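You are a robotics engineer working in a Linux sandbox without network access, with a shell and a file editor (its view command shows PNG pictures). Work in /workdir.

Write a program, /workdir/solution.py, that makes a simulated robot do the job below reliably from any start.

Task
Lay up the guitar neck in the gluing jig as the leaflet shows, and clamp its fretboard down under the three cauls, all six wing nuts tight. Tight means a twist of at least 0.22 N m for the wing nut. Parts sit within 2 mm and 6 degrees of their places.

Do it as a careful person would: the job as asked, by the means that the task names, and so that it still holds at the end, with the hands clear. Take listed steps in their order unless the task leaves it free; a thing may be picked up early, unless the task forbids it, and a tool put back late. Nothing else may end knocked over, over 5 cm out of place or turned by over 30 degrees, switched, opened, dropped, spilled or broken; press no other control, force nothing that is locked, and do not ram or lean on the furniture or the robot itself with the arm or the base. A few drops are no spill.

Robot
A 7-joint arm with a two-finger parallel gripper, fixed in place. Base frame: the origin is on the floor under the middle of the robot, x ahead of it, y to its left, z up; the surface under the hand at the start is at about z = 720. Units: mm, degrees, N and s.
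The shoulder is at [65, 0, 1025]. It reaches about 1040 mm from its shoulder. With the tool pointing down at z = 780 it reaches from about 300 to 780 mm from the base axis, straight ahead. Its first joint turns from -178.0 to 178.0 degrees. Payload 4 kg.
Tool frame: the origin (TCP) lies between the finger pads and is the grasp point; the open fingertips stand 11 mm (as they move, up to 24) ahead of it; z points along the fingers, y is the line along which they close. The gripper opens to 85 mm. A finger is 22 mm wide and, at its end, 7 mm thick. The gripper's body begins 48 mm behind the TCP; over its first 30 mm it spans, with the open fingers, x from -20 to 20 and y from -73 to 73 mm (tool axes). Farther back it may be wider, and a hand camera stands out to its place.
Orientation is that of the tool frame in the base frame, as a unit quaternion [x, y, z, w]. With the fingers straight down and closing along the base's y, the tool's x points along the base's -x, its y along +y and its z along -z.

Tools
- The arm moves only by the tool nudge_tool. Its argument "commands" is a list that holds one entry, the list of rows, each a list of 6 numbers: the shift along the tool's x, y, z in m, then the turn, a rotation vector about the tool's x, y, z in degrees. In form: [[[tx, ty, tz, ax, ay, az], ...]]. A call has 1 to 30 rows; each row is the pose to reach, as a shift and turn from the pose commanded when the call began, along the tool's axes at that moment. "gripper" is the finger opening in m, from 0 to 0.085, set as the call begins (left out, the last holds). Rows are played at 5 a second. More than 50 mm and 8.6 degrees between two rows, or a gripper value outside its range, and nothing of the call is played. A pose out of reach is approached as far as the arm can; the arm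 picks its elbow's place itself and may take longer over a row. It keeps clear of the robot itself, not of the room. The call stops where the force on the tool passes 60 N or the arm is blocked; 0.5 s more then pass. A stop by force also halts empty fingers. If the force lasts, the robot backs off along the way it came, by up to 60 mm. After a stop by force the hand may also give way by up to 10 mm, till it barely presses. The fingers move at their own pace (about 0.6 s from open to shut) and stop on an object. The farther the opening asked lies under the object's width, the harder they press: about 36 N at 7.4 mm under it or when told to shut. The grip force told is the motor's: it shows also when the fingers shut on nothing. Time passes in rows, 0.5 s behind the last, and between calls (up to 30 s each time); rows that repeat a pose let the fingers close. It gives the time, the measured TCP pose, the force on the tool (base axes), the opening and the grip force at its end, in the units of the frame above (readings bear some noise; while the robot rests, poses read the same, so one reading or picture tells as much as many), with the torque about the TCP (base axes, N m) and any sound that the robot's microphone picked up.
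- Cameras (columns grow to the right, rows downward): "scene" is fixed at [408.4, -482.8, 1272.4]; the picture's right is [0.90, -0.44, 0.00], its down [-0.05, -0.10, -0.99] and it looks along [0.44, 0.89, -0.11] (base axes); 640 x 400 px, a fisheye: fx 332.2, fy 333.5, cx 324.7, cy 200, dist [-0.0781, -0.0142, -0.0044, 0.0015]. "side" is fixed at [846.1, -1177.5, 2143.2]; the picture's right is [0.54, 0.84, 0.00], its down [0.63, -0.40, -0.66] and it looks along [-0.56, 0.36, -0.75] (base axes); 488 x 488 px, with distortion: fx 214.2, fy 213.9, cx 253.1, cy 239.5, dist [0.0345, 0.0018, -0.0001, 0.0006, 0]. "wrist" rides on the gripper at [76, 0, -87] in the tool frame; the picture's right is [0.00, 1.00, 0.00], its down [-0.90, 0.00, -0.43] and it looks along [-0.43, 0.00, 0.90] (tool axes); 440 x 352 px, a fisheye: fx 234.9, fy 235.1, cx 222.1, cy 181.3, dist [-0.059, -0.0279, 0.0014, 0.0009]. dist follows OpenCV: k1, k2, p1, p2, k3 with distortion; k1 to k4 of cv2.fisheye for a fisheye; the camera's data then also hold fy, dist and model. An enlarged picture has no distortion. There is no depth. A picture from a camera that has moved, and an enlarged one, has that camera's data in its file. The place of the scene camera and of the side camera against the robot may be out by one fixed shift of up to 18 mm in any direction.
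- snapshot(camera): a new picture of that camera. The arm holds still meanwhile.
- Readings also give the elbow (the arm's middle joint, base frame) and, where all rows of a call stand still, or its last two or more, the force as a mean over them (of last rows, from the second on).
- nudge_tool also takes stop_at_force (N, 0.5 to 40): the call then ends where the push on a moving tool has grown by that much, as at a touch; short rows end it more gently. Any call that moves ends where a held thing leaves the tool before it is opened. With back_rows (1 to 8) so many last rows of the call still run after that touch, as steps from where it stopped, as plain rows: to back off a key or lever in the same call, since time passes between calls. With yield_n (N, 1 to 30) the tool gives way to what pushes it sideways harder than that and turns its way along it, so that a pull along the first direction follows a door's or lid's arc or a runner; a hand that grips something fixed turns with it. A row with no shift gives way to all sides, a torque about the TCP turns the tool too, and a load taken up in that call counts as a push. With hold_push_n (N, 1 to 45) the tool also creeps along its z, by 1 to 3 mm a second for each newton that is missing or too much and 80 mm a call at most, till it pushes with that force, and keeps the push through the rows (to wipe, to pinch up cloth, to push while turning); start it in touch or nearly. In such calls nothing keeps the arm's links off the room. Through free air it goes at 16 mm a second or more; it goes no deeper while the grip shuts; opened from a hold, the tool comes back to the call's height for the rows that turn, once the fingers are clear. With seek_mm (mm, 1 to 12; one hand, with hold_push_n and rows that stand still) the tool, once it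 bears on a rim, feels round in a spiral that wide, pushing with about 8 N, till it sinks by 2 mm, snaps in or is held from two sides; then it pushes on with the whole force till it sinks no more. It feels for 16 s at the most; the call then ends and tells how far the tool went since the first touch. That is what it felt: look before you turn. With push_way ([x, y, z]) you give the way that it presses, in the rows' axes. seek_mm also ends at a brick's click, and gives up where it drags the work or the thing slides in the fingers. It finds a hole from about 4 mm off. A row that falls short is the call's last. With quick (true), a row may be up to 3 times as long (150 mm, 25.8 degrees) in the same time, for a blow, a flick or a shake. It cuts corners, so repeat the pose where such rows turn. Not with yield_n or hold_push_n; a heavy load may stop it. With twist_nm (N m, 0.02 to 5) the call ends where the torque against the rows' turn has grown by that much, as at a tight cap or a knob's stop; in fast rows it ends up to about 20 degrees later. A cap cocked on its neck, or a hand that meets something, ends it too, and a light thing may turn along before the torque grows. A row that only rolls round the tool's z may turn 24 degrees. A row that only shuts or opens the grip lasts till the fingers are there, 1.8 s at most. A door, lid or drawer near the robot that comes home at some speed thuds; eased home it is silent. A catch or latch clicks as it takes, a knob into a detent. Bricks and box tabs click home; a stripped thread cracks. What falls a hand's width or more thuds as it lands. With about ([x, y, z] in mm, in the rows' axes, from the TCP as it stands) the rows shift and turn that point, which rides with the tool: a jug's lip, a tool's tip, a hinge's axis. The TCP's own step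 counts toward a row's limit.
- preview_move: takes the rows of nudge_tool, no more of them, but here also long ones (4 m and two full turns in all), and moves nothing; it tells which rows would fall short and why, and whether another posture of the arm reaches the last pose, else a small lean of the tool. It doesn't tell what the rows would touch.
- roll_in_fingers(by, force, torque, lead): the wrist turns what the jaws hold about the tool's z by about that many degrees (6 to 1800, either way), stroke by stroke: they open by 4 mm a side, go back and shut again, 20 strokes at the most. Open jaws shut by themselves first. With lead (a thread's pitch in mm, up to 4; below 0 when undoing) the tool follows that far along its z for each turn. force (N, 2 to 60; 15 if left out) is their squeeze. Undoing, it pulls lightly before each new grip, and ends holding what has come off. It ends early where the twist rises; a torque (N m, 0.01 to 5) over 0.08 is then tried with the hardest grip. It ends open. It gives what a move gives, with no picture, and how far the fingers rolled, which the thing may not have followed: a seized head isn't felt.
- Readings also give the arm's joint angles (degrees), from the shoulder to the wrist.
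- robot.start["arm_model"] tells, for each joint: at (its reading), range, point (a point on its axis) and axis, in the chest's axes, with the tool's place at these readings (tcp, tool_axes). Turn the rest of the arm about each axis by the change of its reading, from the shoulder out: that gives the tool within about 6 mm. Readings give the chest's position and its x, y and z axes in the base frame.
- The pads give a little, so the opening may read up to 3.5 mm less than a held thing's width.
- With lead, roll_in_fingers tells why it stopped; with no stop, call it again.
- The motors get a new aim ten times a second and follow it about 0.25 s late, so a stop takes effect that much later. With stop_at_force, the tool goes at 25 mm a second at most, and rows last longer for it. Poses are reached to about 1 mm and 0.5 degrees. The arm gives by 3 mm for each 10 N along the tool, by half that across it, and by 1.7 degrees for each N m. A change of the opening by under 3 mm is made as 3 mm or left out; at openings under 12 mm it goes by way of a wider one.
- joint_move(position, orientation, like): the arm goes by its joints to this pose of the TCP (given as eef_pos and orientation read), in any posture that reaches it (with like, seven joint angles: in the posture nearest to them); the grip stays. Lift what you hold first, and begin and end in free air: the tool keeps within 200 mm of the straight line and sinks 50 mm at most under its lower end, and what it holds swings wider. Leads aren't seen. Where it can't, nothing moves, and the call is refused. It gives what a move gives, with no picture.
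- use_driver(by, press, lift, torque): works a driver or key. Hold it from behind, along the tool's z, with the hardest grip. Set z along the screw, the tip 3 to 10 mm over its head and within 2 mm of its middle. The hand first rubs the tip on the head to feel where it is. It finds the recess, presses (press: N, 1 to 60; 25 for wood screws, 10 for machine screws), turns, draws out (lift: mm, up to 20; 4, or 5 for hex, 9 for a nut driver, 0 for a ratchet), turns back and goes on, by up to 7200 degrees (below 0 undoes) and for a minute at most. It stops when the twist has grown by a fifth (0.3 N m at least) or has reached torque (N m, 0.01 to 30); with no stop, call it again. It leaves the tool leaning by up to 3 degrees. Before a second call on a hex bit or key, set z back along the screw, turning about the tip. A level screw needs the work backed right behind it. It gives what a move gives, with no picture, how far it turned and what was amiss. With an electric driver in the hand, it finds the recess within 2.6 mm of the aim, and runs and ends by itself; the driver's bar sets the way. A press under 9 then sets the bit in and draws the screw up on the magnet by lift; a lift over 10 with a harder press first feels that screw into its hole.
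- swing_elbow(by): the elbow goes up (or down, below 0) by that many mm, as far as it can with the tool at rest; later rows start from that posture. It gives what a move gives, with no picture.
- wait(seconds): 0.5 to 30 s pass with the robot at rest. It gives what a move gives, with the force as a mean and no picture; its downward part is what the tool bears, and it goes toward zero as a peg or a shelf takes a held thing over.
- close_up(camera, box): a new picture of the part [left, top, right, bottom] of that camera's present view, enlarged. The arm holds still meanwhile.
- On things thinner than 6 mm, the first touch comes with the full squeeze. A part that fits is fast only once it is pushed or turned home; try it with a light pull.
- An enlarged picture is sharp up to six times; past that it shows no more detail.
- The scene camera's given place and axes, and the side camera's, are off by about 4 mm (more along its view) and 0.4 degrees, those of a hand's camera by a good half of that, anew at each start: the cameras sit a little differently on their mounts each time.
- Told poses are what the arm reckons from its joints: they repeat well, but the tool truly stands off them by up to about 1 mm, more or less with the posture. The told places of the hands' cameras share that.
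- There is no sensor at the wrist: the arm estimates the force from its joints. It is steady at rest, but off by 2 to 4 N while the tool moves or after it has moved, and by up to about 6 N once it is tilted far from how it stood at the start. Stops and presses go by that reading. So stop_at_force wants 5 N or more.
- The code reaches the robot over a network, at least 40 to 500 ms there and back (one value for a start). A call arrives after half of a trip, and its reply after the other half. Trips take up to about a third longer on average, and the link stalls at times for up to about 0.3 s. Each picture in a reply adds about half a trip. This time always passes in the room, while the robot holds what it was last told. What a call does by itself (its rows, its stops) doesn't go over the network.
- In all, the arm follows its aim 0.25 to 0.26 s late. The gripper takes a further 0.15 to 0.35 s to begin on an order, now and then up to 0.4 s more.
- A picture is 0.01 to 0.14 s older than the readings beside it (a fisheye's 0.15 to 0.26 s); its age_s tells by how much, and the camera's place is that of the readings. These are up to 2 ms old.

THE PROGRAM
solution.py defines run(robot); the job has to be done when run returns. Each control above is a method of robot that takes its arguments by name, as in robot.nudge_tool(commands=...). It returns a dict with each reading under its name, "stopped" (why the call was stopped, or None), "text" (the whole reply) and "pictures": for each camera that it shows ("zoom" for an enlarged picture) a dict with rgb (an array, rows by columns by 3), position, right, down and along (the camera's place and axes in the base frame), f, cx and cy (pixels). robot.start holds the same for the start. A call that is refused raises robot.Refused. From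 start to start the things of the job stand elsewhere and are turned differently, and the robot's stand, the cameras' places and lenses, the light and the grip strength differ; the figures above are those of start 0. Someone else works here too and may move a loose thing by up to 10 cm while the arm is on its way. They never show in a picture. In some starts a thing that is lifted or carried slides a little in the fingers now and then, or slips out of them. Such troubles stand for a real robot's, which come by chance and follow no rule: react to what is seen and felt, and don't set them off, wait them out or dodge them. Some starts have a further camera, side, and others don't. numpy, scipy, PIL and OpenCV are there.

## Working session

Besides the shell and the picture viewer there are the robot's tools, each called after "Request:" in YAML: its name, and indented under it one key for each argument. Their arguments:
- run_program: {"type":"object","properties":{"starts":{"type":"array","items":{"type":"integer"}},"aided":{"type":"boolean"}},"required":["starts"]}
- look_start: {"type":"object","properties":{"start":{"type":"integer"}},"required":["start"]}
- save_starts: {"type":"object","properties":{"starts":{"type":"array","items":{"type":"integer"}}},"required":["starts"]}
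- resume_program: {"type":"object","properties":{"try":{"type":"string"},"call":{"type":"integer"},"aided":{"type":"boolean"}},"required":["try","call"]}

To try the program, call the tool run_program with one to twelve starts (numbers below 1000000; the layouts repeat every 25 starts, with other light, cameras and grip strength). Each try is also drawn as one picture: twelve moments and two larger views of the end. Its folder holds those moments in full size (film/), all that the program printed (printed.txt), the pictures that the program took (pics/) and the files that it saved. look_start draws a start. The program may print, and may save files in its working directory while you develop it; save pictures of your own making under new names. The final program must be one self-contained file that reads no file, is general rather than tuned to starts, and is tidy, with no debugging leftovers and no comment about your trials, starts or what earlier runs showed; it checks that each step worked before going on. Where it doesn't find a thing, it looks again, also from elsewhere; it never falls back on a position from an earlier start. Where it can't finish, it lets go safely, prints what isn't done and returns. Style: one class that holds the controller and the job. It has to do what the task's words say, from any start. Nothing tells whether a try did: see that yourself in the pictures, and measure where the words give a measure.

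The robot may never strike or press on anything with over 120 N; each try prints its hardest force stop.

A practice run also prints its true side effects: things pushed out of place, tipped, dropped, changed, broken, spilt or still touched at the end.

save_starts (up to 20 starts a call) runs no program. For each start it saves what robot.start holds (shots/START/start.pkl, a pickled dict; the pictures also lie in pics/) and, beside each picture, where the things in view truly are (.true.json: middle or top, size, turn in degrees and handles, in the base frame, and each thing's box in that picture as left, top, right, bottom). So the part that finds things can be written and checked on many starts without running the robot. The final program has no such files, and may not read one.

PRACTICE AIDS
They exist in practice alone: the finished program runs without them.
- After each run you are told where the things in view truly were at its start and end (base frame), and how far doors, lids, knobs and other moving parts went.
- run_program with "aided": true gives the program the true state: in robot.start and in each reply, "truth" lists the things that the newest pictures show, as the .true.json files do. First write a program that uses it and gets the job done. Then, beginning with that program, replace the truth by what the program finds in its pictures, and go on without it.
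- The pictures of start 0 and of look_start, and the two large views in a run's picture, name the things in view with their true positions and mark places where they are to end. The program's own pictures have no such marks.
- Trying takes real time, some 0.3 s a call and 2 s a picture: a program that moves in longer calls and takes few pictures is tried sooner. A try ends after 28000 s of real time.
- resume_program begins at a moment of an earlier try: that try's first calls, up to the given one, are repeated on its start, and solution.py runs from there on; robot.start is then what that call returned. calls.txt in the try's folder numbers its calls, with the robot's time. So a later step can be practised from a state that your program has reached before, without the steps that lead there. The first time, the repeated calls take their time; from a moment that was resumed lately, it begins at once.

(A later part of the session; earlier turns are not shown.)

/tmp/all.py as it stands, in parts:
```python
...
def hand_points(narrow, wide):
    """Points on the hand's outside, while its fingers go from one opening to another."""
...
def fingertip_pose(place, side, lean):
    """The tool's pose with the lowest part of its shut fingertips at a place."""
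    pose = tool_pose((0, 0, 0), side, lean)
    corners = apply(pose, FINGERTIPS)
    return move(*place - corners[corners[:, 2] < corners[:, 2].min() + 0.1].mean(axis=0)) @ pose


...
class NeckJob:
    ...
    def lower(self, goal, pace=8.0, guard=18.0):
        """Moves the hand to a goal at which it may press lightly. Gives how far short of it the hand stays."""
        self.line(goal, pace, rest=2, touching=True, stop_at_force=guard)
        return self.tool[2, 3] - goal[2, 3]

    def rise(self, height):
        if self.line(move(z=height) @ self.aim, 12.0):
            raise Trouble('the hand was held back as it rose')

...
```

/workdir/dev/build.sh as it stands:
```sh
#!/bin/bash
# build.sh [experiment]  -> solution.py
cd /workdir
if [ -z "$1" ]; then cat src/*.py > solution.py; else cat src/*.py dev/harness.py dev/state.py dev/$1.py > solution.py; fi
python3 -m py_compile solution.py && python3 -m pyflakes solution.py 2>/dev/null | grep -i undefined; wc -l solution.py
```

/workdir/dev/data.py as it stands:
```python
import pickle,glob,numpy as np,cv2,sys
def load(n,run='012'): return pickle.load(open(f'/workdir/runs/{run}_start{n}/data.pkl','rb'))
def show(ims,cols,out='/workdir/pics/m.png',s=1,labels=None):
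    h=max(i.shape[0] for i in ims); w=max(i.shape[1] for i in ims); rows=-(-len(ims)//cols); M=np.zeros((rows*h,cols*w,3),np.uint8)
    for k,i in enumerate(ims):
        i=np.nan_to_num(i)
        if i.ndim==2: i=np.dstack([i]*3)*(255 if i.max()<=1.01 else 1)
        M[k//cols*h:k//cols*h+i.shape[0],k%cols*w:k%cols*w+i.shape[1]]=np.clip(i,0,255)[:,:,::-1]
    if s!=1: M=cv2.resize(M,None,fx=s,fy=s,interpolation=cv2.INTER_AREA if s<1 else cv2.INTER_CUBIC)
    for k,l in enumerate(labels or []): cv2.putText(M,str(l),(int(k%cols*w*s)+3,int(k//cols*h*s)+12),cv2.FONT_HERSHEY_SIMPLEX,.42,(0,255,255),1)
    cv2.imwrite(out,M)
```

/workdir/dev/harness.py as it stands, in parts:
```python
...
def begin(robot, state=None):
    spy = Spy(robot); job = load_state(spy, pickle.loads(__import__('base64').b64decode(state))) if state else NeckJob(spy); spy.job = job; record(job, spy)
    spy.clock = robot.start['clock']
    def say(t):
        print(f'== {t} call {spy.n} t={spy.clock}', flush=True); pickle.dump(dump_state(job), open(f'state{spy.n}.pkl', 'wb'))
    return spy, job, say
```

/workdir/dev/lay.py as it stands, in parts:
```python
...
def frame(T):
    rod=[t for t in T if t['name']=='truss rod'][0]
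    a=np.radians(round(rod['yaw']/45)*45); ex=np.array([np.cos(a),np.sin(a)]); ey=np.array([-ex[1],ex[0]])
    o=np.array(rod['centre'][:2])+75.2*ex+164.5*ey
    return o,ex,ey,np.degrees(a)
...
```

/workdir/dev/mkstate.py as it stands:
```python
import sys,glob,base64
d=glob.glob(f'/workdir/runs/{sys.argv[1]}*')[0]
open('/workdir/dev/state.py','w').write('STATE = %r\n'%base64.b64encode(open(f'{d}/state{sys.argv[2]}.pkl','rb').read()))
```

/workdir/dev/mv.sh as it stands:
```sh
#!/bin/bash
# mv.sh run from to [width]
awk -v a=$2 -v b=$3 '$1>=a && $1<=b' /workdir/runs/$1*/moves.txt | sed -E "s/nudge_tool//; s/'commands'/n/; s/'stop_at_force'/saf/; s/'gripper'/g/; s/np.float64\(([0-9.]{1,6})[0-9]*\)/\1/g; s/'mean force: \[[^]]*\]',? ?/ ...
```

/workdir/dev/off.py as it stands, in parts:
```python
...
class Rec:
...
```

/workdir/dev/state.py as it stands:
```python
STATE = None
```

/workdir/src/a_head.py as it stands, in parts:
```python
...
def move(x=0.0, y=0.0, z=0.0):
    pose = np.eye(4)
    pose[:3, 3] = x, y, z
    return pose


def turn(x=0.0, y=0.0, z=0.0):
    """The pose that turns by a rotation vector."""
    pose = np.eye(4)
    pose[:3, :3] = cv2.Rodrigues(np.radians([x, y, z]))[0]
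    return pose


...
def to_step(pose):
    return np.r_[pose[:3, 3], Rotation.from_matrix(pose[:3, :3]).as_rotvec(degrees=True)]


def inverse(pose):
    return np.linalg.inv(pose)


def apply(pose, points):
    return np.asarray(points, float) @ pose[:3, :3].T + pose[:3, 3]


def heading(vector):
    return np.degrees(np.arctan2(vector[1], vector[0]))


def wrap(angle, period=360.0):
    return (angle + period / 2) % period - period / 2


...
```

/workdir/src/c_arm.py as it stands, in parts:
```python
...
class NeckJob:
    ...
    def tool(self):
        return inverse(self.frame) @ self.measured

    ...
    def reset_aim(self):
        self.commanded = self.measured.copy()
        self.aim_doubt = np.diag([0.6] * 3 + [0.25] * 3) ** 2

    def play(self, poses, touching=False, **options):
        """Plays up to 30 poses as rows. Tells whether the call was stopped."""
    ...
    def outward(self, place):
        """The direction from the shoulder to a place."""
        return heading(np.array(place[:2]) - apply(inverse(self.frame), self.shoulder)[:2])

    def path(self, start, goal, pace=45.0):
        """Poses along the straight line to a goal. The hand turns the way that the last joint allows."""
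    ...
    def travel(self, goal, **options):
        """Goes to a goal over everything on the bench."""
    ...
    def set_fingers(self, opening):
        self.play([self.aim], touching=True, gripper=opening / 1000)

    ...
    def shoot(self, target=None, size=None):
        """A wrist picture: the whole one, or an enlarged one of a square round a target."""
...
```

Request:
run_program:
  starts: [0,3,7]
  aided: true

```text
start 0: the program ran to its end; ended at 1008 s after 544 calls; force stops 0; side effects: none; picture: runs/015_start0/film.png
truly, at the start (base frame, mm): truss rod middle [316.0, 358.0, 733.0], turned -45.0 degrees; carbon strip middle [340.0, 382.0, 733.0], turned -45.0 degrees; carbon strip middle [364.0, 407.0, 733.0], turned -45.0 degrees; slotted fretboard middle [277.0, 319.0, 731.0], turned -45.0 degrees; bone nut middle [574.0, 91.0, 726.0], turned -114.0 degrees; cork-faced caul middle [554.0, 14.0, 729.0], turned 42.0 degrees; cork-faced caul middle [536.0, 155.0, 729.0], turned -26.0 degrees; cork-faced caul middle [668.0, 133.0, 729.0], turned 85.0 degrees; wing nut middle [216.0, 589.0, 727.0], turned -43.0 degrees; wing nut middle [186.0, 574.0, 727.0], turned -74.0 degrees; wing nut middle [9.0, 744.0, 727.0], turned -24.0 degrees; wing nut middle [48.0, 678.0, 727.0], turned -17.0 degrees; wing nut middle [-15.0, 605.0, 727.0], turned -32.0 degrees; wing nut middle [137.0, 751.0, 727.0], turned 84.0 degrees
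truly, at the end (base frame, mm): truss rod middle [482.0, 424.0, 755.0], turned -45.0 degrees; carbon strip middle [482.0, 405.0, 755.0], turned 135.0 degrees; carbon strip middle [502.0, 425.0, 755.0], turned 135.0 degrees; slotted fretboard middle [491.0, 416.0, 763.0], turned -45.0 degrees; bone nut middle [327.0, 580.0, 763.0], turned -45.0 degrees; cork-faced caul middle [546.0, 13.0, 731.0], turned 151.0 degrees; cork-faced caul middle [485.0, 421.0, 775.0], turned -45.0 degrees; cork-faced caul middle [364.0, 542.0, 775.0], turned 135.0 degrees; wing nut middle [216.0, 589.0, 727.0], turned -43.0 degrees; wing nut middle [186.0, 574.0, 727.0], turned -74.0 degrees; wing nut middle [9.0, 744.0, 727.0], turned -24.0 degrees; wing nut middle [48.0, 678.0, 727.0], turned -17.0 degrees; wing nut middle [-15.0, 605.0, 727.0], turned -32.0 degrees; wing nut middle [137.0, 751.0, 727.0], turned 84.0 degrees; leaflet middle [576.0, 630.0, 853.0], turned -41.0 degrees
truly, parts that move: tool box lid turns from 0 (shut) to 105 (open) degrees: -0 at the start, -0 to -0 on the way, -0 at the end; right tool box catch turns from 0 (shut) to 100 (open) degrees: -0 at the start, -0 to -0 on the way, -0 at the end
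.9] tilt 0 share 0.05 score 0.03
  [291] settle caul at [ 417.1 -295.6    6.6] tilt 0 share 0.06 score 0.04
  [295] settle caul at [ 370.  -308.2   15.4] tilt 0 share 0.04 score 0.01
  [299] settle caul at [ 406.4 -287.1   14.3] tilt 0 share 0.03 score 0.00
  [303] settle caul at [ 337.5 -269.5    8.8] tilt 0 share 0.40 score 0.28
  [307] settle caul at [-326.5    3.3   35.2] tilt 1 share 0.70 score 0.59
   last look 0.58 [ 0.08 -0.14  0.    0.    0.   -0.08]
Trying again: the caul slipped out of the fingers.
  [334] settle caul at [ 418.5 -296.7    8.9] tilt 0 share 0.04 score 0.03
  [354] settle caul at [ 417.9 -295.9    7.2] tilt 0 share 0.05 score 0.03
  [358] settle caul at [ 372.2 -309.    18.2] tilt 0 share 0.05 score 0.01
  [362] settle caul at [ 404.4 -286.7    9. ] tilt 0 share 0.04 score -0.00
  [366] settle caul at [-326.3    3.    34.8] tilt 1 share 0.67 score 0.58
   last look 0.59 [ 0.6   0.11  0.01  0.   -0.   -0.05]
Trying again: the caul slipped out of the fingers.
  [393] settle caul at [ 417.8 -296.4    4.1] tilt 0 share 0.05 score 0.03
  [413] settle caul at [ 418.4 -295.9    8.4] tilt 0 share 0.05 score 0.02
  [417] settle caul at [ 365.8 -304.6    3.5] tilt 0 share 0.05 score -0.03
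  [421] settle caul at [ 406.6 -286.4   14.4] tilt 0 share 0.05 score 0.02
  [425] settle caul at [ 338.2 -271.8   12.6] tilt 0 share 0.45 score 0.36
  [429] settle caul at [-326.4    3.4   34.6] tilt 1 share 0.71 score 0.59
Trying again: the hand has no room to take the caul.
  [449] settle caul at [ 417.9 -296.     7.2] tilt 0 share 0.06 score 0.02
  [469] settle caul at [ 418.3 -296.7    5.3] tilt 0 share 0.04 score 0.03
  [473] settle caul at [ 373.7 -308.8   15.6] tilt 0 share 0.05 score -0.01
  [477] settle caul at [ 405.4 -286.5   11.6] tilt 0 share 0.04 score -0.00
  [481] settle caul at [-326.2    3.    35.1] tilt 1 share 0.68 score 0.59
   last look 0.57 [ 0.66  0.2   0.01  0.   -0.   -0.1 ]
Trying again: the caul slipped out of the fingers.
  [508] settle caul at [ 417.1 -295.5    8.7] tilt 0 share 0.05 score 0.03
  [528] settle caul at [ 418.7 -295.5   11.2] tilt 0 share 0.05 score 0.03
  [532] settle caul at [ 372.1 -309.2   13.4] tilt 0 share 0.04 score -0.02
  [536] settle caul at [ 405.4 -286.7   15.2] tilt 0 share 0.03 score 0.01
  [540] settle caul at [-326.2    2.9   35. ] tilt 1 share 0.65 score 0.58
   last look 0.58 [ 0.07  0.05  0.    0.   -0.   -0.03]
Trying again: the fingers did not shut on the caul.
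== lay_caul call 544 t=1007.8

start 3: the program ran to its end; ended at 680 s after 315 calls; force stops 0; side effects: neck wing3 is still touched; picture: runs/015_start3/film.png
truly, at the start (base frame, mm): truss rod middle [477.0, 180.0, 733.0], turned -90.0 degrees; carbon strip middle [511.0, 180.0, 733.0], turned -90.0 degrees; carbon strip middle [545.0, 180.0, 733.0], turned -90.0 degrees; slotted fretboard middle [421.0, 180.0, 731.0], turned -90.0 degrees; bone nut middle [579.0, -186.0, 726.0], turned 22.0 degrees; cork-faced caul middle [473.0, -111.0, 729.0], turned -73.0 degrees; cork-faced caul middle [385.0, -151.0, 729.0], turned 1.0 degrees; cork-faced caul middle [487.0, -247.0, 729.0], turned 59.0 degrees; wing nut middle [559.0, 503.0, 727.0], turned 33.0 degrees; wing nut middle [402.0, 505.0, 729.0], turned -138.0 degrees; wing nut middle [625.0, 594.0, 727.0], turned 105.0 degrees; wing nut middle [418.0, 439.0, 726.0], turned -33.0 degrees; wing nut middle [537.0, 423.0, 727.0], turned 47.0 degrees; wing nut middle [553.0, 627.0, 727.0], turned -63.0 degrees
truly, at the end (base frame, mm): truss rod middle [641.0, 109.0, 755.0], turned -90.0 degrees; carbon strip middle [627.0, 96.0, 755.0], turned 90.0 degrees; carbon strip middle [655.0, 96.0, 755.0], turned 90.0 degrees; slotted fretboard middle [641.0, 96.0, 763.0], turned -90.0 degrees; bone nut middle [641.0, 330.0, 763.0], turned 90.0 degrees; cork-faced caul middle [642.0, 105.0, 775.0], turned -90.0 degrees; cork-faced caul middle [640.0, -65.0, 775.0], turned 90.0 degrees; cork-faced caul middle [641.0, 275.0, 775.0], turned 90.0 degrees; wing nut middle [559.0, 503.0, 727.0], turned 33.0 degrees; wing nut middle [402.0, 505.0, 729.0], turned -138.0 degrees; wing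 nut middle [625.0, 594.0, 727.0], turned 105.0 degrees; wing nut middle [688.0, -65.0, 802.0], turned 75.0 degrees; wing nut middle [537.0, 423.0, 727.0], turned 47.0 degrees; wing nut middle [553.0, 627.0, 727.0], turned -63.0 degrees; leaflet middle [866.0, 191.0, 853.0], turned -96.0 degrees
truly, parts that move: tool box lid turns from 0 (shut) to 105 (open) degrees: -0 at the start, -0 to -0 on the way, -0 at the end; right tool box catch turns from 0 (shut) to 100 (open) degrees: -0 at the start, -0 to -0 on the way, -0 at the end
strip at [ -75.  -130.1    8.7] tilt 0 share 0.88 score 0.64
   last look 0.93 [ 0.   -0.15 -0.   -0.    0.   -0.06]
   along 4 3.88 [0.5, 1.8, 1.9]
   along 8 7.68 [0.7, 0.4, 1.6]
   along 4 4.08 [0.0, 0.3, 2.7]
   along 8 7.88 [0.2, -0.4, 2.4]
Trying again: the carbon strip did not find its channel.
  [140] settle carbon strip at [ -75.3 -130.6   10.6] tilt 0 share 0.89 score 0.64
   last look 0.9 [-0.   -0.18 -0.    0.    0.    0.02]
   along 4 -0.24 [1.3, 5.8, 1.9]
   end [ 1.63 -0.4   4.95  0.08 -0.21  0.05] [1.0, 0.0, 7.0]
   feel [np.float64(39.73), np.float64(40.04)]
== lay_in_channel call 159 t=364.4
  [163] settle fretboard at [ -74.8 -220.3    8.6] tilt 0 share 1.00 score 0.89
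   last look 1.0 [ 0.01 -0.15 -0.    0.   -0.    0.03]
   poke 0.0 0.0 0.0 0.14 [0.7, 0.2, 1.5]
   down 0.04 [-0.1, -0.6, 6.6]
   feel [np.float64(45.9), np.float64(46.15)]
== lay_board call 180 t=407.8
  [184] settle bone nut at [291.1 -62.4   6.6] tilt 0 share 1.00 score 0.93
   last look 1.0 [-0.3  -0.11  0.   -0.    0.   -0.01]
   poke 0 0 0 5.69 [0.4, -1.0, 2.0]
   down 1.59 [-0.5, -1.4, 5.9]
== stand_bone call 195 t=437.8
  [199] settle caul at [ 352.  -153.3    9.3] tilt 0 share 1.00 score 0.88
   last look 1.0 [-0.04 -0.13  0.   -0.    0.   -0.09]
   poke 0.0 0.0 0.0 30.28 [1.1, -0.7, 2.7]
   down -0.22 [-0.5, -0.3, 6.8]
== lay_caul call 210 t=470.4
  [214] settle caul at [ 215.9 -167.8    9. ] tilt 0 share 1.00 score 0.89
   last look 1.0 [-0.18 -0.12  0.   -0.    0.   -0.1 ]
   poke 0.0 0.0 0.0 29.97 [0.6, -1.0, 3.1]
   down -0.23 [0.2, -0.1, 5.4]
== lay_caul call 225 t=499.7
  [229] settle caul at [ 255.6 -256.     8.6] tilt 0 share 0.93 score 0.86
   last look 0.0 [-0.  0.  0. -0. -0.  0.]
Trying again: the caul is no longer where it was.
  [253] settle caul at [ 177.9 -205.7    8.5] tilt 0 share 0.92 score 0.85
   last look 1.0 [-0.16 -0.12 -0.    0.   -0.    0.03]
   poke 0.0 0.0 0.0 30.4 [1.0, 0.5, 4.8]
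   down 0.3 [0.1, -1.1, 7.6]
== lay_caul call 265 t=573.1
  [270] settle wing nut at [-333.8 -223.6    6.5] tilt 120 share 0.91 score 0.93
   last look 1.0 [-0.22  0.24  0.38  0.17  0.    0.1 ]
  [286] settle wing nut at [ -78.  -172.7    7.2] tilt 90 share 1.00 score 0.95
   last look 0.93 [-0.09 -0.28 -0.88  0.61 -0.19  0.  ]
  [305] settle wing nut at [-126.2 -131.5    9.4] tilt 1 share 0.97 score 0.79
   last look 1.0 [ 0.01 -0.08 -0.    0.    0.    0.01]
   poke 0.0 0.0 0.0 4.98 [0.5, 1.1, 2.4]
   down 0.68 [-1.4, 0.9, 7.7]
== start_nut call 315 t=679.9

start 7: the program ran to its end; ended at 509 s after 239 calls; force stops 0; side effects: neck wing1 is still touched; picture: runs/015_start7/film.png
truly, at the start (base frame, mm): truss rod middle [493.0, 182.0, 733.0], turned -45.0 degrees; carbon strip middle [517.0, 206.0, 733.0], turned -45.0 degrees; carbon strip middle [485.0, 30.0, 725.0], turned -42.0 degrees; slotted fretboard middle [453.0, 142.0, 731.0], turned -45.0 degrees; bone nut middle [868.0, -34.0, 726.0], turned 4.0 degrees; cork-faced caul middle [747.0, 30.0, 729.0], turned -143.0 degrees; cork-faced caul middle [710.0, -66.0, 729.0], turned -46.0 degrees; cork-faced caul middle [784.0, -97.0, 729.0], turned -45.0 degrees; wing nut middle [204.0, 318.0, 727.0], turned -106.0 degrees; wing nut middle [163.0, 539.0, 727.0], turned 37.0 degrees; wing nut middle [345.0, 414.0, 727.0], turned 55.0 degrees; wing nut middle [116.0, 508.0, 727.0], turned 36.0 degrees; wing nut middle [379.0, 609.0, 727.0], turned -107.0 degrees; wing nut middle [88.0, 434.0, 727.0], turned -28.0 degrees
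truly, at the end (base frame, mm): truss rod middle [659.0, 247.0, 755.0], turned -45.0 degrees; carbon strip middle [679.0, 247.0, 755.0], turned -45.0 degrees; carbon strip middle [658.0, 228.0, 755.0], turned -45.0 degrees; slotted fretboard middle [668.0, 239.0, 763.0], turned -45.0 degrees; bone nut middle [503.0, 404.0, 763.0], turned 135.0 degrees; cork-faced caul middle [661.0, 244.0, 775.0], turned -45.0 degrees; cork-faced caul middle [541.0, 364.0, 775.0], turned -45.0 degrees; cork-faced caul middle [782.0, 124.0, 775.0], turned -45.0 degrees; wing nut middle [204.0, 318.0, 727.0], turned -106.0 degrees; wing nut middle [815.0, 158.0, 802.0], turned 135.0 degrees; wing nut middle [345.0, 414.0, 727.0], turned 55.0 degrees; wing nut middle [116.0, 508.0, 727.0], turned 36.0 degrees; wing nut middle [379.0, 609.0, 727.0], turned -107.0 degrees; leaflet middle [810.0, 390.0, 853.0], turned -45.0 degrees
truly, parts that move: tool box lid turns from 0 (shut) to 105 (open) degrees: -0 at the start, -0 to -0 on the way, -0 at the end
, 1.9, -1.5]
   end [-0.24  0.31  4.81  0.11 -0.02 -0.05] [1.2, 1.4, 2.4]
   feel [np.float64(39.94), np.float64(40.03)]
== lay_in_channel call 65 t=145.0
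  [69] settle carbon strip at [ -75.1 -130.1   10.2] tilt 0 share 0.90 score 0.64
   last look 0.9 [ 0.    0.47 -0.   -0.   -0.   -0.01]
   along 4 0.57 [-4.3, 1.4, -0.7]
   end [-0.32  0.49  4.18  0.26 -0.09 -0.05] [1.5, -0.5, 3.1]
   feel [np.float64(40.04), np.float64(40.16)]
== lay_in_channel call 87 t=197.5
  [91] settle carbon strip at [  26.3 -276.3   10. ] tilt 1 share 0.95 score 0.70
   last look 0.94 [ 0.   -0.05 -0.    0.    0.    0.05]
   along 4 -0.13 [-2.3, 4.2, 2.1]
   end [-1.21  0.59  4.83  0.05 -0.17 -0.05] [0.3, -0.6, 3.4]
   feel [np.float64(40.12), np.float64(40.3)]
== lay_in_channel call 109 t=248.8
  [113] settle fretboard at [ -75.3 -220.1   11.1] tilt 0 share 1.00 score 0.89
   last look 1.0 [-0.01  0.12  0.    0.   -0.    0.01]
   poke 0.0 0.0 0.0 0.05 [1.1, 0.2, -1.3]
   down -0.23 [0.4, 0.7, 1.7]
   feel [np.float64(46.01), np.float64(46.42)]
== lay_board call 130 t=290.7
  [134] settle bone nut at [343.4 -51.4   6.7] tilt 0 share 1.00 score 0.94
   last look 1.0 [-0.4   0.45  0.    0.   -0.    0.04]
  [149] settle bone nut at [ -75.5 -130.8    7.4] tilt 0 share 1.00 score 0.93
   last look 1.0 [ 0.06 -0.16  0.    0.   -0.   -0.14]
   poke 0 0 0 5.43 [-0.2, -0.2, 0.0]
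   down 2.23 [-1.8, -1.0, 5.2]
== stand_bone call 160 t=347.7
  [164] settle caul at [ 253.3 -185.5   10.2] tilt 1 share 0.99 score 0.88
   last look 0.92 [ 0.48 -0.3  -0.    0.    0.   -0.09]
   poke 0.0 0.0 0.0 30.31 [0.4, -2.1, 0.5]
   down -0.4 [-0.2, -0.8, 5.5]
== lay_caul call 175 t=378.0
  [179] settle caul at [211.8 -91.1   8.7] tilt 0 share 1.00 score 0.89
   last look 1.0 [-0.32  0.25  0.    0.   -0.   -0.02]
   poke 0.0 0.0 0.0 30.15 [0.0, 0.1, 1.5]
   down -0.25 [-1.4, -1.2, 6.1]
== lay_caul call 190 t=409.0
  [194] settle caul at [ 327.3 -155.    10.2] tilt 1 share 1.00 score 0.89
   last look 1.0 [ 0.22 -0.21  0.    0.    0.   -0.09]
   poke 0.0 0.0 0.0 30.23 [0.6, -1.7, 1.0]
   down -0.17 [0.2, -2.8, 5.9]
== lay_caul call 205 t=435.7
  [211] settle wing nut at [-561.  -143.7    8.6] tilt 89 share 0.98 score 0.96
   last look 0.96 [-0.    0.29 -0.06  0.19  0.   -0.  ]
  [229] settle wing nut at [-122.7 -171.9   11.3] tilt 2 share 0.96 score 0.78
   last look 0.98 [ 0.12  0.12  0.   -0.   -0.   -0.13]
   poke 0.0 0.0 0.0 4.16 [1.5, 0.2, 1.3]
   down 0.46 [2.4, 0.1, 3.4]
== start_nut call 239 t=508.5
```

```bash
cd /workdir; head -70 runs/015_start0/printed.txt | cut -c1-150; echo; head -30 runs/015_start3/printed.txt | cut -c1-150
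```

```text
== survey call 44 t=82.9
  [48] settle truss rod at [ -66.4 -163.6   10.5] tilt 0 share 0.89 score 0.87
   last look 0.89 [ 0.   -0.34 -0.    0.    0.    0.09]
   along 4 0.73 [-4.4, 1.0, -2.1]
   end [-1.04  0.38  4.7   0.16  0.22 -0.08] [-3.7, -2.1, 3.2]
   feel [np.float64(40.11), np.float64(39.85)]
== lay_in_channel call 66 t=149.9
  [70] settle carbon strip at [-75.4 -95.7  10.1] tilt 1 share 0.92 score 0.62
   last look 0.91 [-0.   -0.57 -0.   -0.    0.    0.08]
   along 4 2.1 [-4.0, 0.2, 0.3]
   end [-0.32 -0.48  4.48 -0.03  0.09 -0.08] [-2.9, 0.7, 2.0]
   feel [np.float64(40.13), np.float64(39.76)]
== lay_in_channel call 89 t=205.8
  [93] settle carbon strip at [ -75.5 -129.7    9.8] tilt 0 share 0.92 score 0.64
   last look 1.0 [ 0.   -0.29 -0.    0.   -0.    0.04]
   along 4 1.8 [-2.8, 1.5, 1.8]
   end [-0.58 -0.27  4.77 -0.19  0.14 -0.08] [-1.4, -0.9, 2.4]
   feel [np.float64(40.13), np.float64(39.97)]
== lay_in_channel call 112 t=260.7
  [116] settle fretboard at [ -75.7 -219.9   11.7] tilt 0 share 1.00 score 0.89
   last look 1.0 [ 0.04 -0.36 -0.    0.   -0.    0.09]
   poke 0.0 0.0 0.0 -0.22 [-0.8, -1.4, -1.2]
   down -0.32 [-2.0, -1.9, 6.4]
   feel [np.float64(45.96), np.float64(45.94)]
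== lay_board call 133 t=303.5
  [137] settle bone nut at [ 296.  -170.8    6.6] tilt 0 share 1.00 score 0.84
   last look 1.0 [ 0.34 -0.32 -0.    0.   -0.    0.14]
   poke 0 0 0 5.57 [-1.8, 1.0, 0.4]
   down 1.77 [-2.9, -1.1, 5.0]
== stand_bone call 148 t=333.7
  [152] settle caul at [333.5 -74.7   8.8] tilt 0 share 0.97 score 0.85
   last look 0.99 [ 0.85 -0.06 -0.   -0.   -0.   -0.07]
   poke 0.0 0.0 0.0 30.76 [-0.1, -0.1, -2.0]
   down 0.16 [-0.2, -1.5, 5.2]
== lay_caul call 163 t=366.5
  [167] settle caul at [ 224.5 -153.2   12.6] tilt 2 share 0.93 score 0.86
   last look 0.93 [ 0.09  0.05 -0.   -0.   -0.   -0.01]
   poke 0.0 0.0 0.0 31.1 [-1.0, 0.4, -0.7]
   down 0.2 [-3.7, -0.5, 4.5]
== lay_caul call 178 t=394.4
  [183] settle caul at [ 336.6 -239.1    8.4] tilt 0 share 1.00 score 0.64
   last look 0.99 [-0.39  0.14 -0.   -0.    0.   -0.05]
Trying again: the caul slipped out of the fingers.
  [209] settle caul at [ 417.5 -295.1   10.2] tilt 0 share 0.05 score 0.04
  [229] settle caul at [ 417.6 -295.2    6.7] tilt 0 share 0.05 score 0.03
  [233] settle caul at [ 374.7 -309.    15.8] tilt 0 share 0.04 score 0.01
  [237] settle caul at [ 404.3 -285.     9.3] tilt 0 share 0.03 score 0.01
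  [241] settle caul at [-326.2    3.3   35.2] tilt 1 share 0.68 score 0.59
   last look 0.58 [ 0.52  0.24  0.01  0.   -0.   -0.  ]
Trying again: the caul slipped out of the fingers.
  [271] settle caul at [ 419.2 -295.1   12.9] tilt 0 share 0.05 score 0.03
  [291] settle caul at [ 417.1 -295.6    6.6] tilt 0 share 0.06 score 0.04
  [295] settle caul at [ 370.  -308.2   15.4] tilt 0 share 0.04 score 0.01
  [299] settle caul at [ 406.4 -287.1   14.3] tilt 0 share 0.03 score 0.00
  [303] settle caul at [ 337.5 -269.5    8.8] tilt 0 share 0.40 score 0.28
  [307] settle caul at [-326.5    3.3   35.2] tilt 1 share 0.70 score 0.59
   last look 0.58 [ 0.08 -0.14  0.    0.    0.   -0.08]
Trying again: the caul slipped out of the fingers.
  [334] settle caul at [ 418.5 -296.7    8.9] tilt 0 share 0.04 score 0.03
  [354] settle caul at [ 417.9 -295.9    7.2] tilt 0 share 0.05 score 0.03
  [358] settle caul at [ 372.2 -309.    18.2] tilt 0 share 0.05 score 0.01
  [362] settle caul at [ 404.4 -286.7    9. ] tilt 0 share 0.04 score -0.00
  [366] settle caul at [-326.3    3.    34.8] tilt 1 share 0.67 score 0.58
   last look 0.59 [ 0.6   0.11  0.01  0.   -0.   -0.05]
Trying again: the caul slipped out of the fingers.
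  [393] settle caul at [ 417.8 -296.4    4.1] tilt 0 share 0.05 score 0.03
  [413] settle caul at [ 418.4 -295.9    8.4] tilt 0 share 0.05 score 0.02
  [417] settle caul at [ 365.8 -304.6    3.5] tilt 0 share 0.05 score -0.03
  [421] settle caul at [ 406.6 -286.4   14.4] tilt 0 share 0.05 score 0.02
  [425] settle caul at [ 338.2 -271.8   12.6] tilt 0 share 0.45 score 0.36

== survey call 47 t=88.5
  [51] settle truss rod at [ -65.9 -164.2   10. ] tilt 0 share 0.89 score 0.86
   last look 1.0 [ 0.    0.02 -0.   -0.   -0.   -0.09]
   along 4 1.27 [0.9, 5.3, 0.3]
   end [-0.18  0.64  4.97  0.   -0.03 -0.11] [1.0, -0.1, 5.4]
   feel [np.float64(39.94), np.float64(40.05)]
== lay_in_channel call 69 t=154.4
  [73] settle carbon strip at [-75.1 -96.   12.2] tilt 0 share 0.89 score 0.61
   last look 0.98 [ 0.   -0.21 -0.    0.   -0.    0.04]
   along 4 -0.32 [1.3, 6.8, 1.1]
   end [ 1.5  -0.17  5.01 -0.    0.2  -0.03] [-0.8, -1.0, 8.6]
   feel [np.float64(40.03), np.float64(40.13)]
== lay_in_channel call 92 t=209.7
  [96] settle carbon strip at [ -75.  -130.1    8.7] tilt 0 share 0.88 score 0.64
   last look 0.93 [ 0.   -0.15 -0.   -0.    0.   -0.06]
   along 4 3.88 [0.5, 1.8, 1.9]
   along 8 7.68 [0.7, 0.4, 1.6]
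   along 4 4.08 [0.0, 0.3, 2.7]
   along 8 7.88 [0.2, -0.4, 2.4]
Trying again: the carbon strip did not find its channel.
  [140] settle carbon strip at [ -75.3 -130.6   10.6] tilt 0 share 0.89 score 0.64
   last look 0.9 [-0.   -0.18 -0.    0.    0.    0.02]
   along 4 -0.24 [1.3, 5.8, 1.9]
   end [ 1.63 -0.4   4.95  0.08 -0.21  0.05] [1.0, 0.0, 7.0]
   feel [np.float64(39.73), np.float64(40.04)]
== lay_in_channel call 159 t=364.4
  [163] settle fretboard at [ -74.8 -220.3    8.6] tilt 0 share 1.00 score 0.89
   last look 1.0 [ 0.01 -0.15 -0.    0.   -0.    0.03]
   poke 0.0 0.0 0.0 0.14 [0.7, 0.2, 1.5]
   down 0.04 [-0.1, -0.6, 6.6]
```

View /workdir/runs/015_start0/film.png

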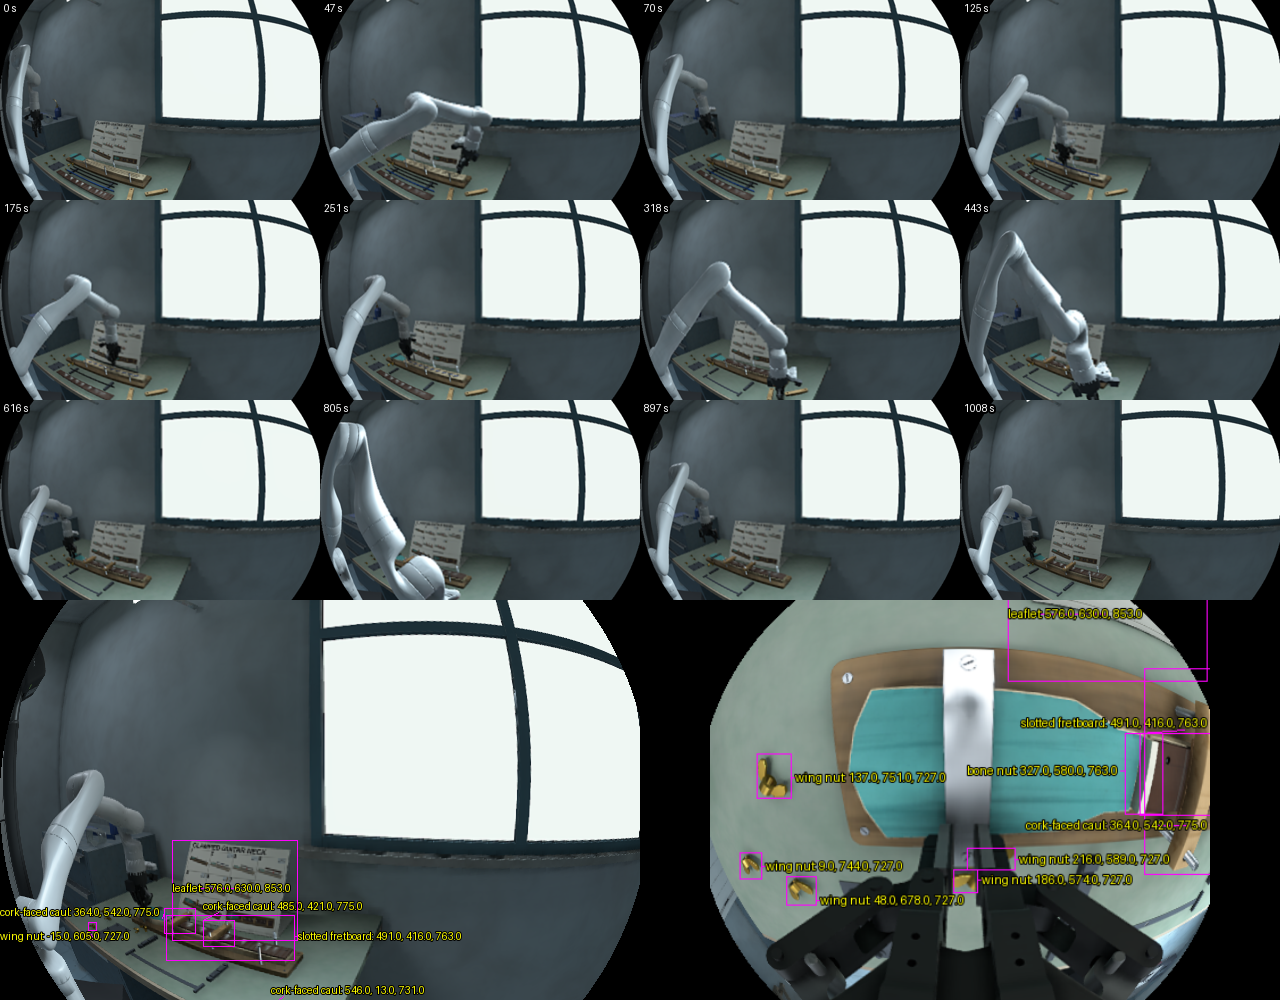

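```bash
cd /workdir; dev/mv.sh 015_start0 183 192 260; echo; dev/mv.sh 015_start3 96 125 220
```

```text
184 409.1  {n: 22,g: 0.0360} p [336.5,-239.1,64.3] F [0.4,0.3,-0.4] T [0.01,0.06,-0.01] gap 36.4 0.0 [22,46,33,97,-32,47,-22]
186 411.6  {n: 7,saf: 12} p [337.1,-238.7,32.2] F [0.8,0.2,-1.5] T [0.17,0.01,-0.09] gap 36.4 0.1 [20,50,30,97,-34,43,-21]
187 412.8  {n: 1,g: 0.0119} p [337.1,-238.7,32.2] F [0.8,0.3,-1.5] T [0.17,0.01,-0.08] gap 21.9 30.7 [20,50,30,97,-34,43,-21]
188 414.2  {n: 4} p [337.2,-239.3,57.4] F [0.1,-0.7,-1.1] T [0.28,-0.06,-0.03] gap 21.9 31.2 [21,47,32,97,-32,46,-22]
189 415.7  {n: 19} p [326.7,-224.3,135.2] F [-1.2,-0.5,1.4] T [0.07,-0.17,-0.04] gap 12.4 0.1 [25,40,35,93,-27,56,-23] stopped in row 5: the held thing left the tool; the commanded pose is now the measured one ['stopped in row 5: the held thing left the tool; 
190 419.3  {n: 15,g: 0.085} p [288.8,-70.5,242.0] F [-0.5,1.6,-0.7] T [-0.18,-0.12,-0.11] gap 85.2 0.1 [20,38,12,70,-14,66,40]
192 421.9  {n: 9,g: 0.085} p [9.2,-69.8,241.8] F [-0.1,0.8,-2.6] T [-0.03,-0.1,-0.16] gap 85.2 0.1 [52,27,13,88,-8,55,8]

97 222.1  {n: 21,g: 0.0189} p [-95.4,-129.9,65.0] F [-0.2,0.1,-0.1] T [-0.06,-0.08,0.06] gap 18.8 0.0 [45,47,35,97,-35,47,-85]
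99 224.7  {n: 6,saf: 12} p [-94.8,-130.7,32.8] F [0.1,1.4,1.3] T [-0.41,-0.17,0.22] gap 18.8 0.0 [44,50,33,98,-37,43,-83]
100 225.9  {n: 1,g: 0.0} p [-94.6,-129.9,33.0] F [2.1,0.9,1.2] T [-0.4,-0.18,0.07] gap 4.4 28.9 [44,50,33,98,-37,43,-83]
101 227.3  {n: 4} p [-95.8,-130.0,58.3] F [0.4,-0.1,0.5] T [-0.1,-0.06,0.06] gap 4.4 29.3 [45,48,34,97,-35,46,-84]
102 233.9  {n: 30} p [25.0,-14.3,81.6] F [0.7,-0.1,2.5] T [-0.03,0.1,0.24] gap 4.4 28.7 [2,50,-9,78,7,53,78]
103 234.9  {n: 2} p [25.0,-14.3,81.6] F [0.6,-0.2,2.5] T [-0.02,0.12,0.26] gap 4.4 28.9 [2,50,-9,78,7,53,78]
105 241.5  {n: 29,saf: 25} p [24.1,-13.7,70.6] F [0.1,-1.1,1.1] T [-0.05,-0.04,0.16] gap 4.4 28.7 [2,51,-9,78,7,52,78]
106 243.4  {n: 6,saf: 25} p [34.5,-13.1,70.8] F [0.5,1.8,1.9] T [-0.36,0.06,0.23] gap 4.4 28.5 [1,51,-9,78,7,52,79]
107 245.2  {n: 6,saf: 25} p [38.3,-13.7,71.2] F [0.7,0.4,1.6] T [-0.29,0.12,0.13] gap 4.4 28.9 [1,51,-9,78,7,52,79]
108 246.9  {n: 3,saf: 25} p [24.6,-13.4,79.6] F [0.0,-1.2,2.0] T [0.0,-0.14,0.13] gap 4.4 27.8 [2,50,-9,77,7,53,78]
109 253.4  {n: 29,saf: 25} p [24.3,-14.1,70.6] F [-0.1,-0.7,2.1] T [-0.12,0.09,0.07] gap 4.4 29.2 [3,51,-8,78,6,52,79]
110 255.2  {n: 6,saf: 25} p [34.7,-14.1,70.7] F [0.0,0.3,2.7] T [-0.11,0.08,0.21] gap 4.4 28.8 [2,50,-8,78,6,51,80]
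111 257.0  {n: 6,saf: 25} p [38.5,-13.8,70.8] F [0.2,-0.4,2.4] T [-0.06,0.1,0.1] gap 4.4 28.6 [1,50,-8,78,6,51,80]
112 258.7  {n: 3,saf: 25} p [24.5,-13.7,80.1] F [0.9,-1.7,1.4] T [0.14,-0.06,-0.04] gap 4.4 28.7 [2,50,-8,78,6,53,79]
113 260.3  {n: 5} p [24.2,-13.9,120.3] F [2.0,-1.7,-0.2] T [0.06,0.26,0.06] gap 4.4 28.6 [2,47,-9,76,6,58,79]
114 267.0  {n: 30} p [-94.5,-130.1,46.7] F [1.0,-0.1,2.4] T [-0.33,0.17,0.09] gap 4.4 28.5 [45,49,34,98,-37,45,-83]
116 269.4  {n: 8,saf: 18.0} p [-95.0,-129.5,32.9] F [0.6,-0.6,7.7] T [-0.03,0.15,0.34] gap 4.4 28.7 [44,50,33,98,-38,43,-82]
117 270.4  {n: 2} p [-95.2,-129.9,33.0] F [1.9,0.0,3.6] T [0.0,0.18,0.33] gap 4.4 29.0 [44,50,33,98,-38,43,-82]
118 271.4  {n: 1,g: 0.016399999999999998} p [-95.1,-130.0,32.9] F [1.4,0.2,3.1] T [-0.07,0.2,0.31] gap 16.0 0.1 [44,50,33,98,-38,43,-82]
119 272.8  {n: 4} p [-95.2,-130.1,67.8] F [1.2,-0.7,1.1] T [-0.02,0.24,0.1] gap 16.0 0.0 [46,47,36,97,-35,48,-84]
120 276.8  {n: 17,g: 0.085} p [290.3,-70.2,241.7] F [0.2,-0.4,0.4] T [-0.18,-0.02,0.09] gap 84.7 0.0 [-11,29,18,85,-15,58,33]
122 279.4  {n: 9,g: 0.085} p [10.0,-70.0,241.0] F [1.3,-0.2,1.0] T [-0.17,0.11,0.1] gap 84.7 0.2 [24,26,18,91,-8,55,-4]
124 281.9  {n: 8,g: 0.085} p [-250.3,-70.2,242.0] F [0.9,-0.4,0.5] T [-0.14,-0.04,0.01] gap 84.7 0.0 [47,41,19,64,-7,68,-31]
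```

```bash
cd /workdir; dev/mv.sh 015_start3 306 315 260; echo; dev/mv.sh 015_start7 230 239 220; python3 - <<'E'
import sys; sys.path.insert(0,'dev')
from off import *
r=Rec('015_start3')
i=r.V[max(r.V)]
for t in i['truth']: print(t)
E
ls runs/015_start3; tail -3 runs/015_start3/calls.txt | cut -c1-200
```

```text
306 663.9  {n: 28,g: 0.0517} p [-125.9,-131.7,61.5] F [1.7,-0.2,1.5] T [0.05,0.2,0.18] gap 52.4 0.0 [57,54,51,95,-49,56,-47]
307 666.3 swing_elbow {'by': 200} p [-126.2,-131.2,61.8] F [1.2,-0.2,0.7] T [-0.1,0.07,0.12] gap 52.4 0.0 [31,44,6,94,-7,42,-80] None ['out of reach,approached as far as the arm can: row 1']
309 668.9  {n: 6,saf: 12} p [-126.4,-131.7,29.5] F [0.2,-1.5,2.4] T [0.04,0.04,0.22] gap 52.4 0.1 [31,48,6,94,-7,38,-80]
310 670.1  {n: 1,g: 0.0277} p [-126.4,-131.7,29.7] F [0.3,-1.5,2.6] T [0.08,0.14,0.18] gap 38.0 29.8 [31,48,6,94,-7,38,-80]
311 671.5  {n: 4} p [-125.9,-131.7,54.5] F [1.9,-0.1,-0.4] T [0.02,0.18,-0.02] gap 38.0 29.9 [31,45,7,94,-7,41,-80]
312 676.4  {n: 21} p [169.9,47.2,117.8] F [-0.1,1.7,1.3] T [-0.34,-0.11,0.16] gap 38.0 29.2 [-7,54,-2,59,2,67,-10]
314 678.2  {n: 5,saf: 25} p [169.7,46.8,106.7] F [0.5,1.1,2.4] T [-0.13,0.0,0.3] gap 38.0 29.5 [-7,55,-2,60,2,65,-10]
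315 679.9  {n: 5,saf: 12} p [169.2,47.3,102.4] F [-1.4,0.9,7.7] T [-0.09,0.0,0.24] gap 38.0 29.5 [-7,55,-2,60,2,65,-10]

230 492.8  {n: 29,g: 0.0517} p [-121.0,-171.6,63.8] F [0.1,-0.7,-0.2] T [-0.09,0.02,0.0] gap 52.0 0.0 [44,53,46,99,-55,70,-16]
231 494.9 swing_elbow {'by': 200} p [-121.5,-171.0,63.8] F [1.7,0.4,0.2] T [-0.06,0.23,0.1] gap 52.0 0.1 [22,45,10,98,-31,53,-37] None ['out of reach,approached as far as the arm can: row 1']
233 497.4  {n: 6,saf: 12} p [-122.1,-171.2,31.8] F [1.2,1.4,0.9] T [-0.34,0.08,0.21] gap 52.0 0.0 [22,48,9,98,-32,49,-35]
234 498.6  {n: 1,g: 0.0277} p [-122.0,-171.1,32.1] F [1.4,1.5,1.3] T [-0.35,0.09,0.22] gap 37.9 32.8 [22,48,9,98,-32,49,-35]
235 500.0  {n: 4} p [-121.6,-170.5,57.1] F [1.9,0.6,-0.9] T [-0.16,-0.01,0.14] gap 37.9 32.9 [22,46,10,98,-31,52,-36]
236 505.1  {n: 22} p [169.9,46.3,120.2] F [1.7,-1.2,0.9] T [0.06,0.44,0.01] gap 37.9 32.4 [16,66,32,41,-46,66,-125]
238 506.9  {n: 5,saf: 25} p [170.1,46.7,108.3] F [1.5,0.2,1.3] T [0.02,0.08,-0.04] gap 37.9 33.1 [16,66,31,41,-46,65,-125]
239 508.5  {n: 5,saf: 12} p [169.9,46.9,104.6] F [2.4,0.1,3.4] T [0.15,0.27,0.04] gap 37.9 33.4 [16,67,31,42,-46,64,-124]
{'name': 'truss rod', 'centre': [641.0, 109.0, 755.0], 'size': [420.0, 9.0, 9.0], 'yaw': -90.0, 'tilt': 0, 'foot_top_z': [750.0, 759.0]}
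{'name': 'carbon strip', 'centre': [627.0, 96.0, 755.0], 'size': [380.0, 5.0, 9.0], 'yaw': 90.0, 'tilt': 0, 'foot_top_z': [750.0, 759.0]}
{'name': 'carbon strip', 'centre': [655.0, 96.0, 755.0], 'size': [380.0, 5.0, 9.0], 'yaw': 90.0, 'tilt': 0, 'foot_top_z': [750.0, 759.0]}
{'name': 'slotted fretboard', 'centre': [641.0, 96.0, 763.0], 'size': [458.0, 56.0, 6.0], 'yaw': -90.0, 'tilt': 0, 'foot_top_z': [760.0, 766.0]}
{'name': 'bone nut', 'centre': [641.0, 330.0, 763.0], 'size': [6.0, 44.0, 12.0], 'yaw': 90.0, 'tilt': 0, 'foot_top_z': [756.0, 769.0]}
{'name': 'cork-faced caul', 'centre': [642.0, 105.0, 775.0], 'size': [22.0, 118.0, 19.0], 'yaw': -90.0, 'tilt': 0, 'foot_top_z': [766.0, 785.0]}
{'name': 'cork-faced caul', 'centre': [640.0, -65.0, 775.0], 'size': [22.0, 118.0, 19.0], 'yaw': 90.0, 'tilt': 0, 'foot_top_z': [766.0, 785.0]}
{'name': 'cork-faced caul', 'centre': [641.0, 275.0, 775.0], 'size': [22.0, 118.0, 19.0], 'yaw': 90.0, 'tilt': 0, 'foot_top_z': [766.0, 785.0]}
{'name': 'wing nut', 'centre': [559.0, 503.0, 727.0], 'size': [38.0, 15.0, 20.0], 'yaw': 33.0, 'tilt': 90, 'foot_top_z': [720.0, 735.0]}
{'name': 'wing nut', 'centre': [402.0, 505.0, 729.0], 'size': [38.0, 15.0, 20.0], 'yaw': -138.0, 'tilt': 90, 'foot_top_z': [721.0, 737.0]}
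{'name': 'wing nut', 'centre': [625.0, 594.0, 727.0], 'size': [38.0, 15.0, 20.0], 'yaw': 105.0, 'tilt': 90, 'foot_top_z': [720.0, 735.0]}
{'name': 'wing nut', 'centre': [688.0, -66.0, 818.0], 'size': [38.0, 15.0, 20.0], 'yaw': 75.0, 'tilt': 0, 'foot_top_z': [808.0, 828.0]}
{'name': 'wing nut', 'centre': [537.0, 423.0, 727.0], 'size': [38.0, 15.0, 20.0], 'yaw': 47.0, 'tilt': 90, 'foot_top_z': [720.0, 735.0]}
{'name': 'wing nut', 'centre': [553.0, 627.0, 727.0], 'size': [38.0, 15.0, 20.0], 'yaw': -63.0, 'tilt': 90, 'foot_top_z': [720.0, 735.0]}
{'name': 'leaflet', 'centre': [866.0, 191.0, 853.0], 'size': [420.0, 193.0, 265.0], 'yaw': -96.0, 'tilt': 0, 'foot_top_z': [720.0, 985.0]}
calls.txt
film
film.png
moves.txt
pics
printed.txt
rec.pkl
solution.py
state159.pkl
state180.pkl
state195.pkl
state210.pkl
state225.pkl
state265.pkl
state315.pkl
state47.pkl
state69.pkl
state92.pkl
313 676.5 s close_up
314 678.2 s nudge_tool
315 679.9 s nudge_tool
```

```bash
cd /workdir; python3 dev/mkstate.py 015_start3 315; cat > dev/exp_b.py <<'E'
def nutstate(job, spy, stud):
    job.shoot()
    for t in spy.truth:
        if t['name']=='wing nut':
            c=apply(inverse(job.frame), t['centre'])
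            if np.linalg.norm(c[:2]-stud)<25: return c.round(1), round(wrap(t['yaw']-heading(job.frame[:3,0]))), t['tilt'], t['foot_top_z']
def finger_at(stud, angle, side, lean, height, clear=9.5):
    pose = fingertip_pose((0,0,height), side, lean)
    pts = apply(pose, hand_points(0,0)); pts = pts[pts[:,2]<height+14]
    d = apply(turn(z=angle), (1,0,0))
    lo, hi = 0, 60
    hull = cv2.convexHull(pts[:,:2].astype(np.float32))
    for _ in range(14):
        r=(lo+hi)/2
        if -cv2.pointPolygonTest(hull, tuple(map(float,-r*d[:2])), True) < clear: lo=r
        else: hi=r
    return move(*stud)@move(*r*d)@pose
def run(robot):
    spy, job, say = begin(robot, STATE)
    stud=np.array([170,47.]); job.reset_aim()
    nut=job.tool@job.held.grip
    print('nut', to_step(nut).round(1), nutstate(job,spy,stud))
    yaw=heading(nut[:3,1])
    job.set_fingers(50); job.held=None
    print('released', nutstate(job,spy,stud))
    job.rise(30)
    side=job.outward(stud); a=yaw+90
    P=lambda a: finger_at(stud,a,side,0,75)
    job.travel(move(z=25)@P(a),gripper=0.0)
    job.lower(P(a),6)
    print('down', nutstate(job,spy,stud))
    for k in range(16):
        st=job.play([P(a-i*12) for i in range(1,16)],touching=True,stop_at_force=8)
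        a-=180
        print(k, spy.clock, st, job.reply['wrist_force'], nutstate(job,spy,stud), job.reply['stopped'])
        if st: break
    say('run down')
E
dev/build.sh exp_b
```

```text
1398 solution.py
```

Request:
resume_program:
  try: "015_start3"
  call: 315
  aided: true

```text
start 3: the program ran to its end; ended at 690 s after 9 calls; force stops 0; side effects: none; picture: runs/016_start3/film.png
truly, at the start (base frame, mm): truss rod middle [477.0, 180.0, 733.0], turned -90.0 degrees; carbon strip middle [511.0, 180.0, 733.0], turned -90.0 degrees; carbon strip middle [545.0, 180.0, 733.0], turned -90.0 degrees; slotted fretboard middle [421.0, 180.0, 731.0], turned -90.0 degrees; bone nut middle [579.0, -186.0, 726.0], turned 22.0 degrees; cork-faced caul middle [473.0, -111.0, 729.0], turned -73.0 degrees; cork-faced caul middle [385.0, -151.0, 729.0], turned 1.0 degrees; cork-faced caul middle [487.0, -247.0, 729.0], turned 59.0 degrees; wing nut middle [559.0, 503.0, 727.0], turned 33.0 degrees; wing nut middle [402.0, 505.0, 729.0], turned -138.0 degrees; wing nut middle [625.0, 594.0, 727.0], turned 105.0 degrees; wing nut middle [418.0, 439.0, 726.0], turned -33.0 degrees; wing nut middle [537.0, 423.0, 727.0], turned 47.0 degrees; wing nut middle [553.0, 627.0, 727.0], turned -63.0 degrees
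truly, at the end (base frame, mm): truss rod middle [641.0, 109.0, 755.0], turned -90.0 degrees; carbon strip middle [627.0, 96.0, 755.0], turned 90.0 degrees; carbon strip middle [655.0, 96.0, 755.0], turned 90.0 degrees; slotted fretboard middle [641.0, 96.0, 763.0], turned -90.0 degrees; bone nut middle [641.0, 330.0, 763.0], turned 90.0 degrees; cork-faced caul middle [642.0, 105.0, 775.0], turned -90.0 degrees; cork-faced caul middle [640.0, -65.0, 775.0], turned 90.0 degrees; cork-faced caul middle [641.0, 275.0, 775.0], turned 90.0 degrees; wing nut middle [559.0, 503.0, 727.0], turned 33.0 degrees; wing nut middle [402.0, 505.0, 729.0], turned -138.0 degrees; wing nut middle [625.0, 594.0, 727.0], turned 105.0 degrees; wing nut middle [688.0, -65.0, 802.0], turned 71.0 degrees; wing nut middle [537.0, 423.0, 727.0], turned 47.0 degrees; wing nut middle [553.0, 627.0, 727.0], turned -63.0 degrees; leaflet middle [866.0, 191.0, 853.0], turned -96.0 degrees
truly, parts that move: tool box lid turns from 0 (shut) to 105 (open) degrees: -0 at the start, -0 to -0 on the way, -0 at the end
nut [169.4  47.6  72.7  -0.   -0.   74.8] (array([169.2,  48.1,  82.6]), 165, 0, [792.0, 812.0])
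released (array([169.2,  48.1,  82.6]), 165, 0, [792.0, 812.0])
down (array([169.2,  48.1,  82.6]), 165, 0, [792.0, 812.0])
0 689.3 True [-0.6, -0.7, 0.8] (array([169.2,  48.1,  82.6]), 161, 0, [792.0, 812.0]) stopped in row 6: the force on the tool changed by as much as was asked; the commanded pose now lies on the row's line, as far along as the tool got
== run down call 9 t=689.3
```

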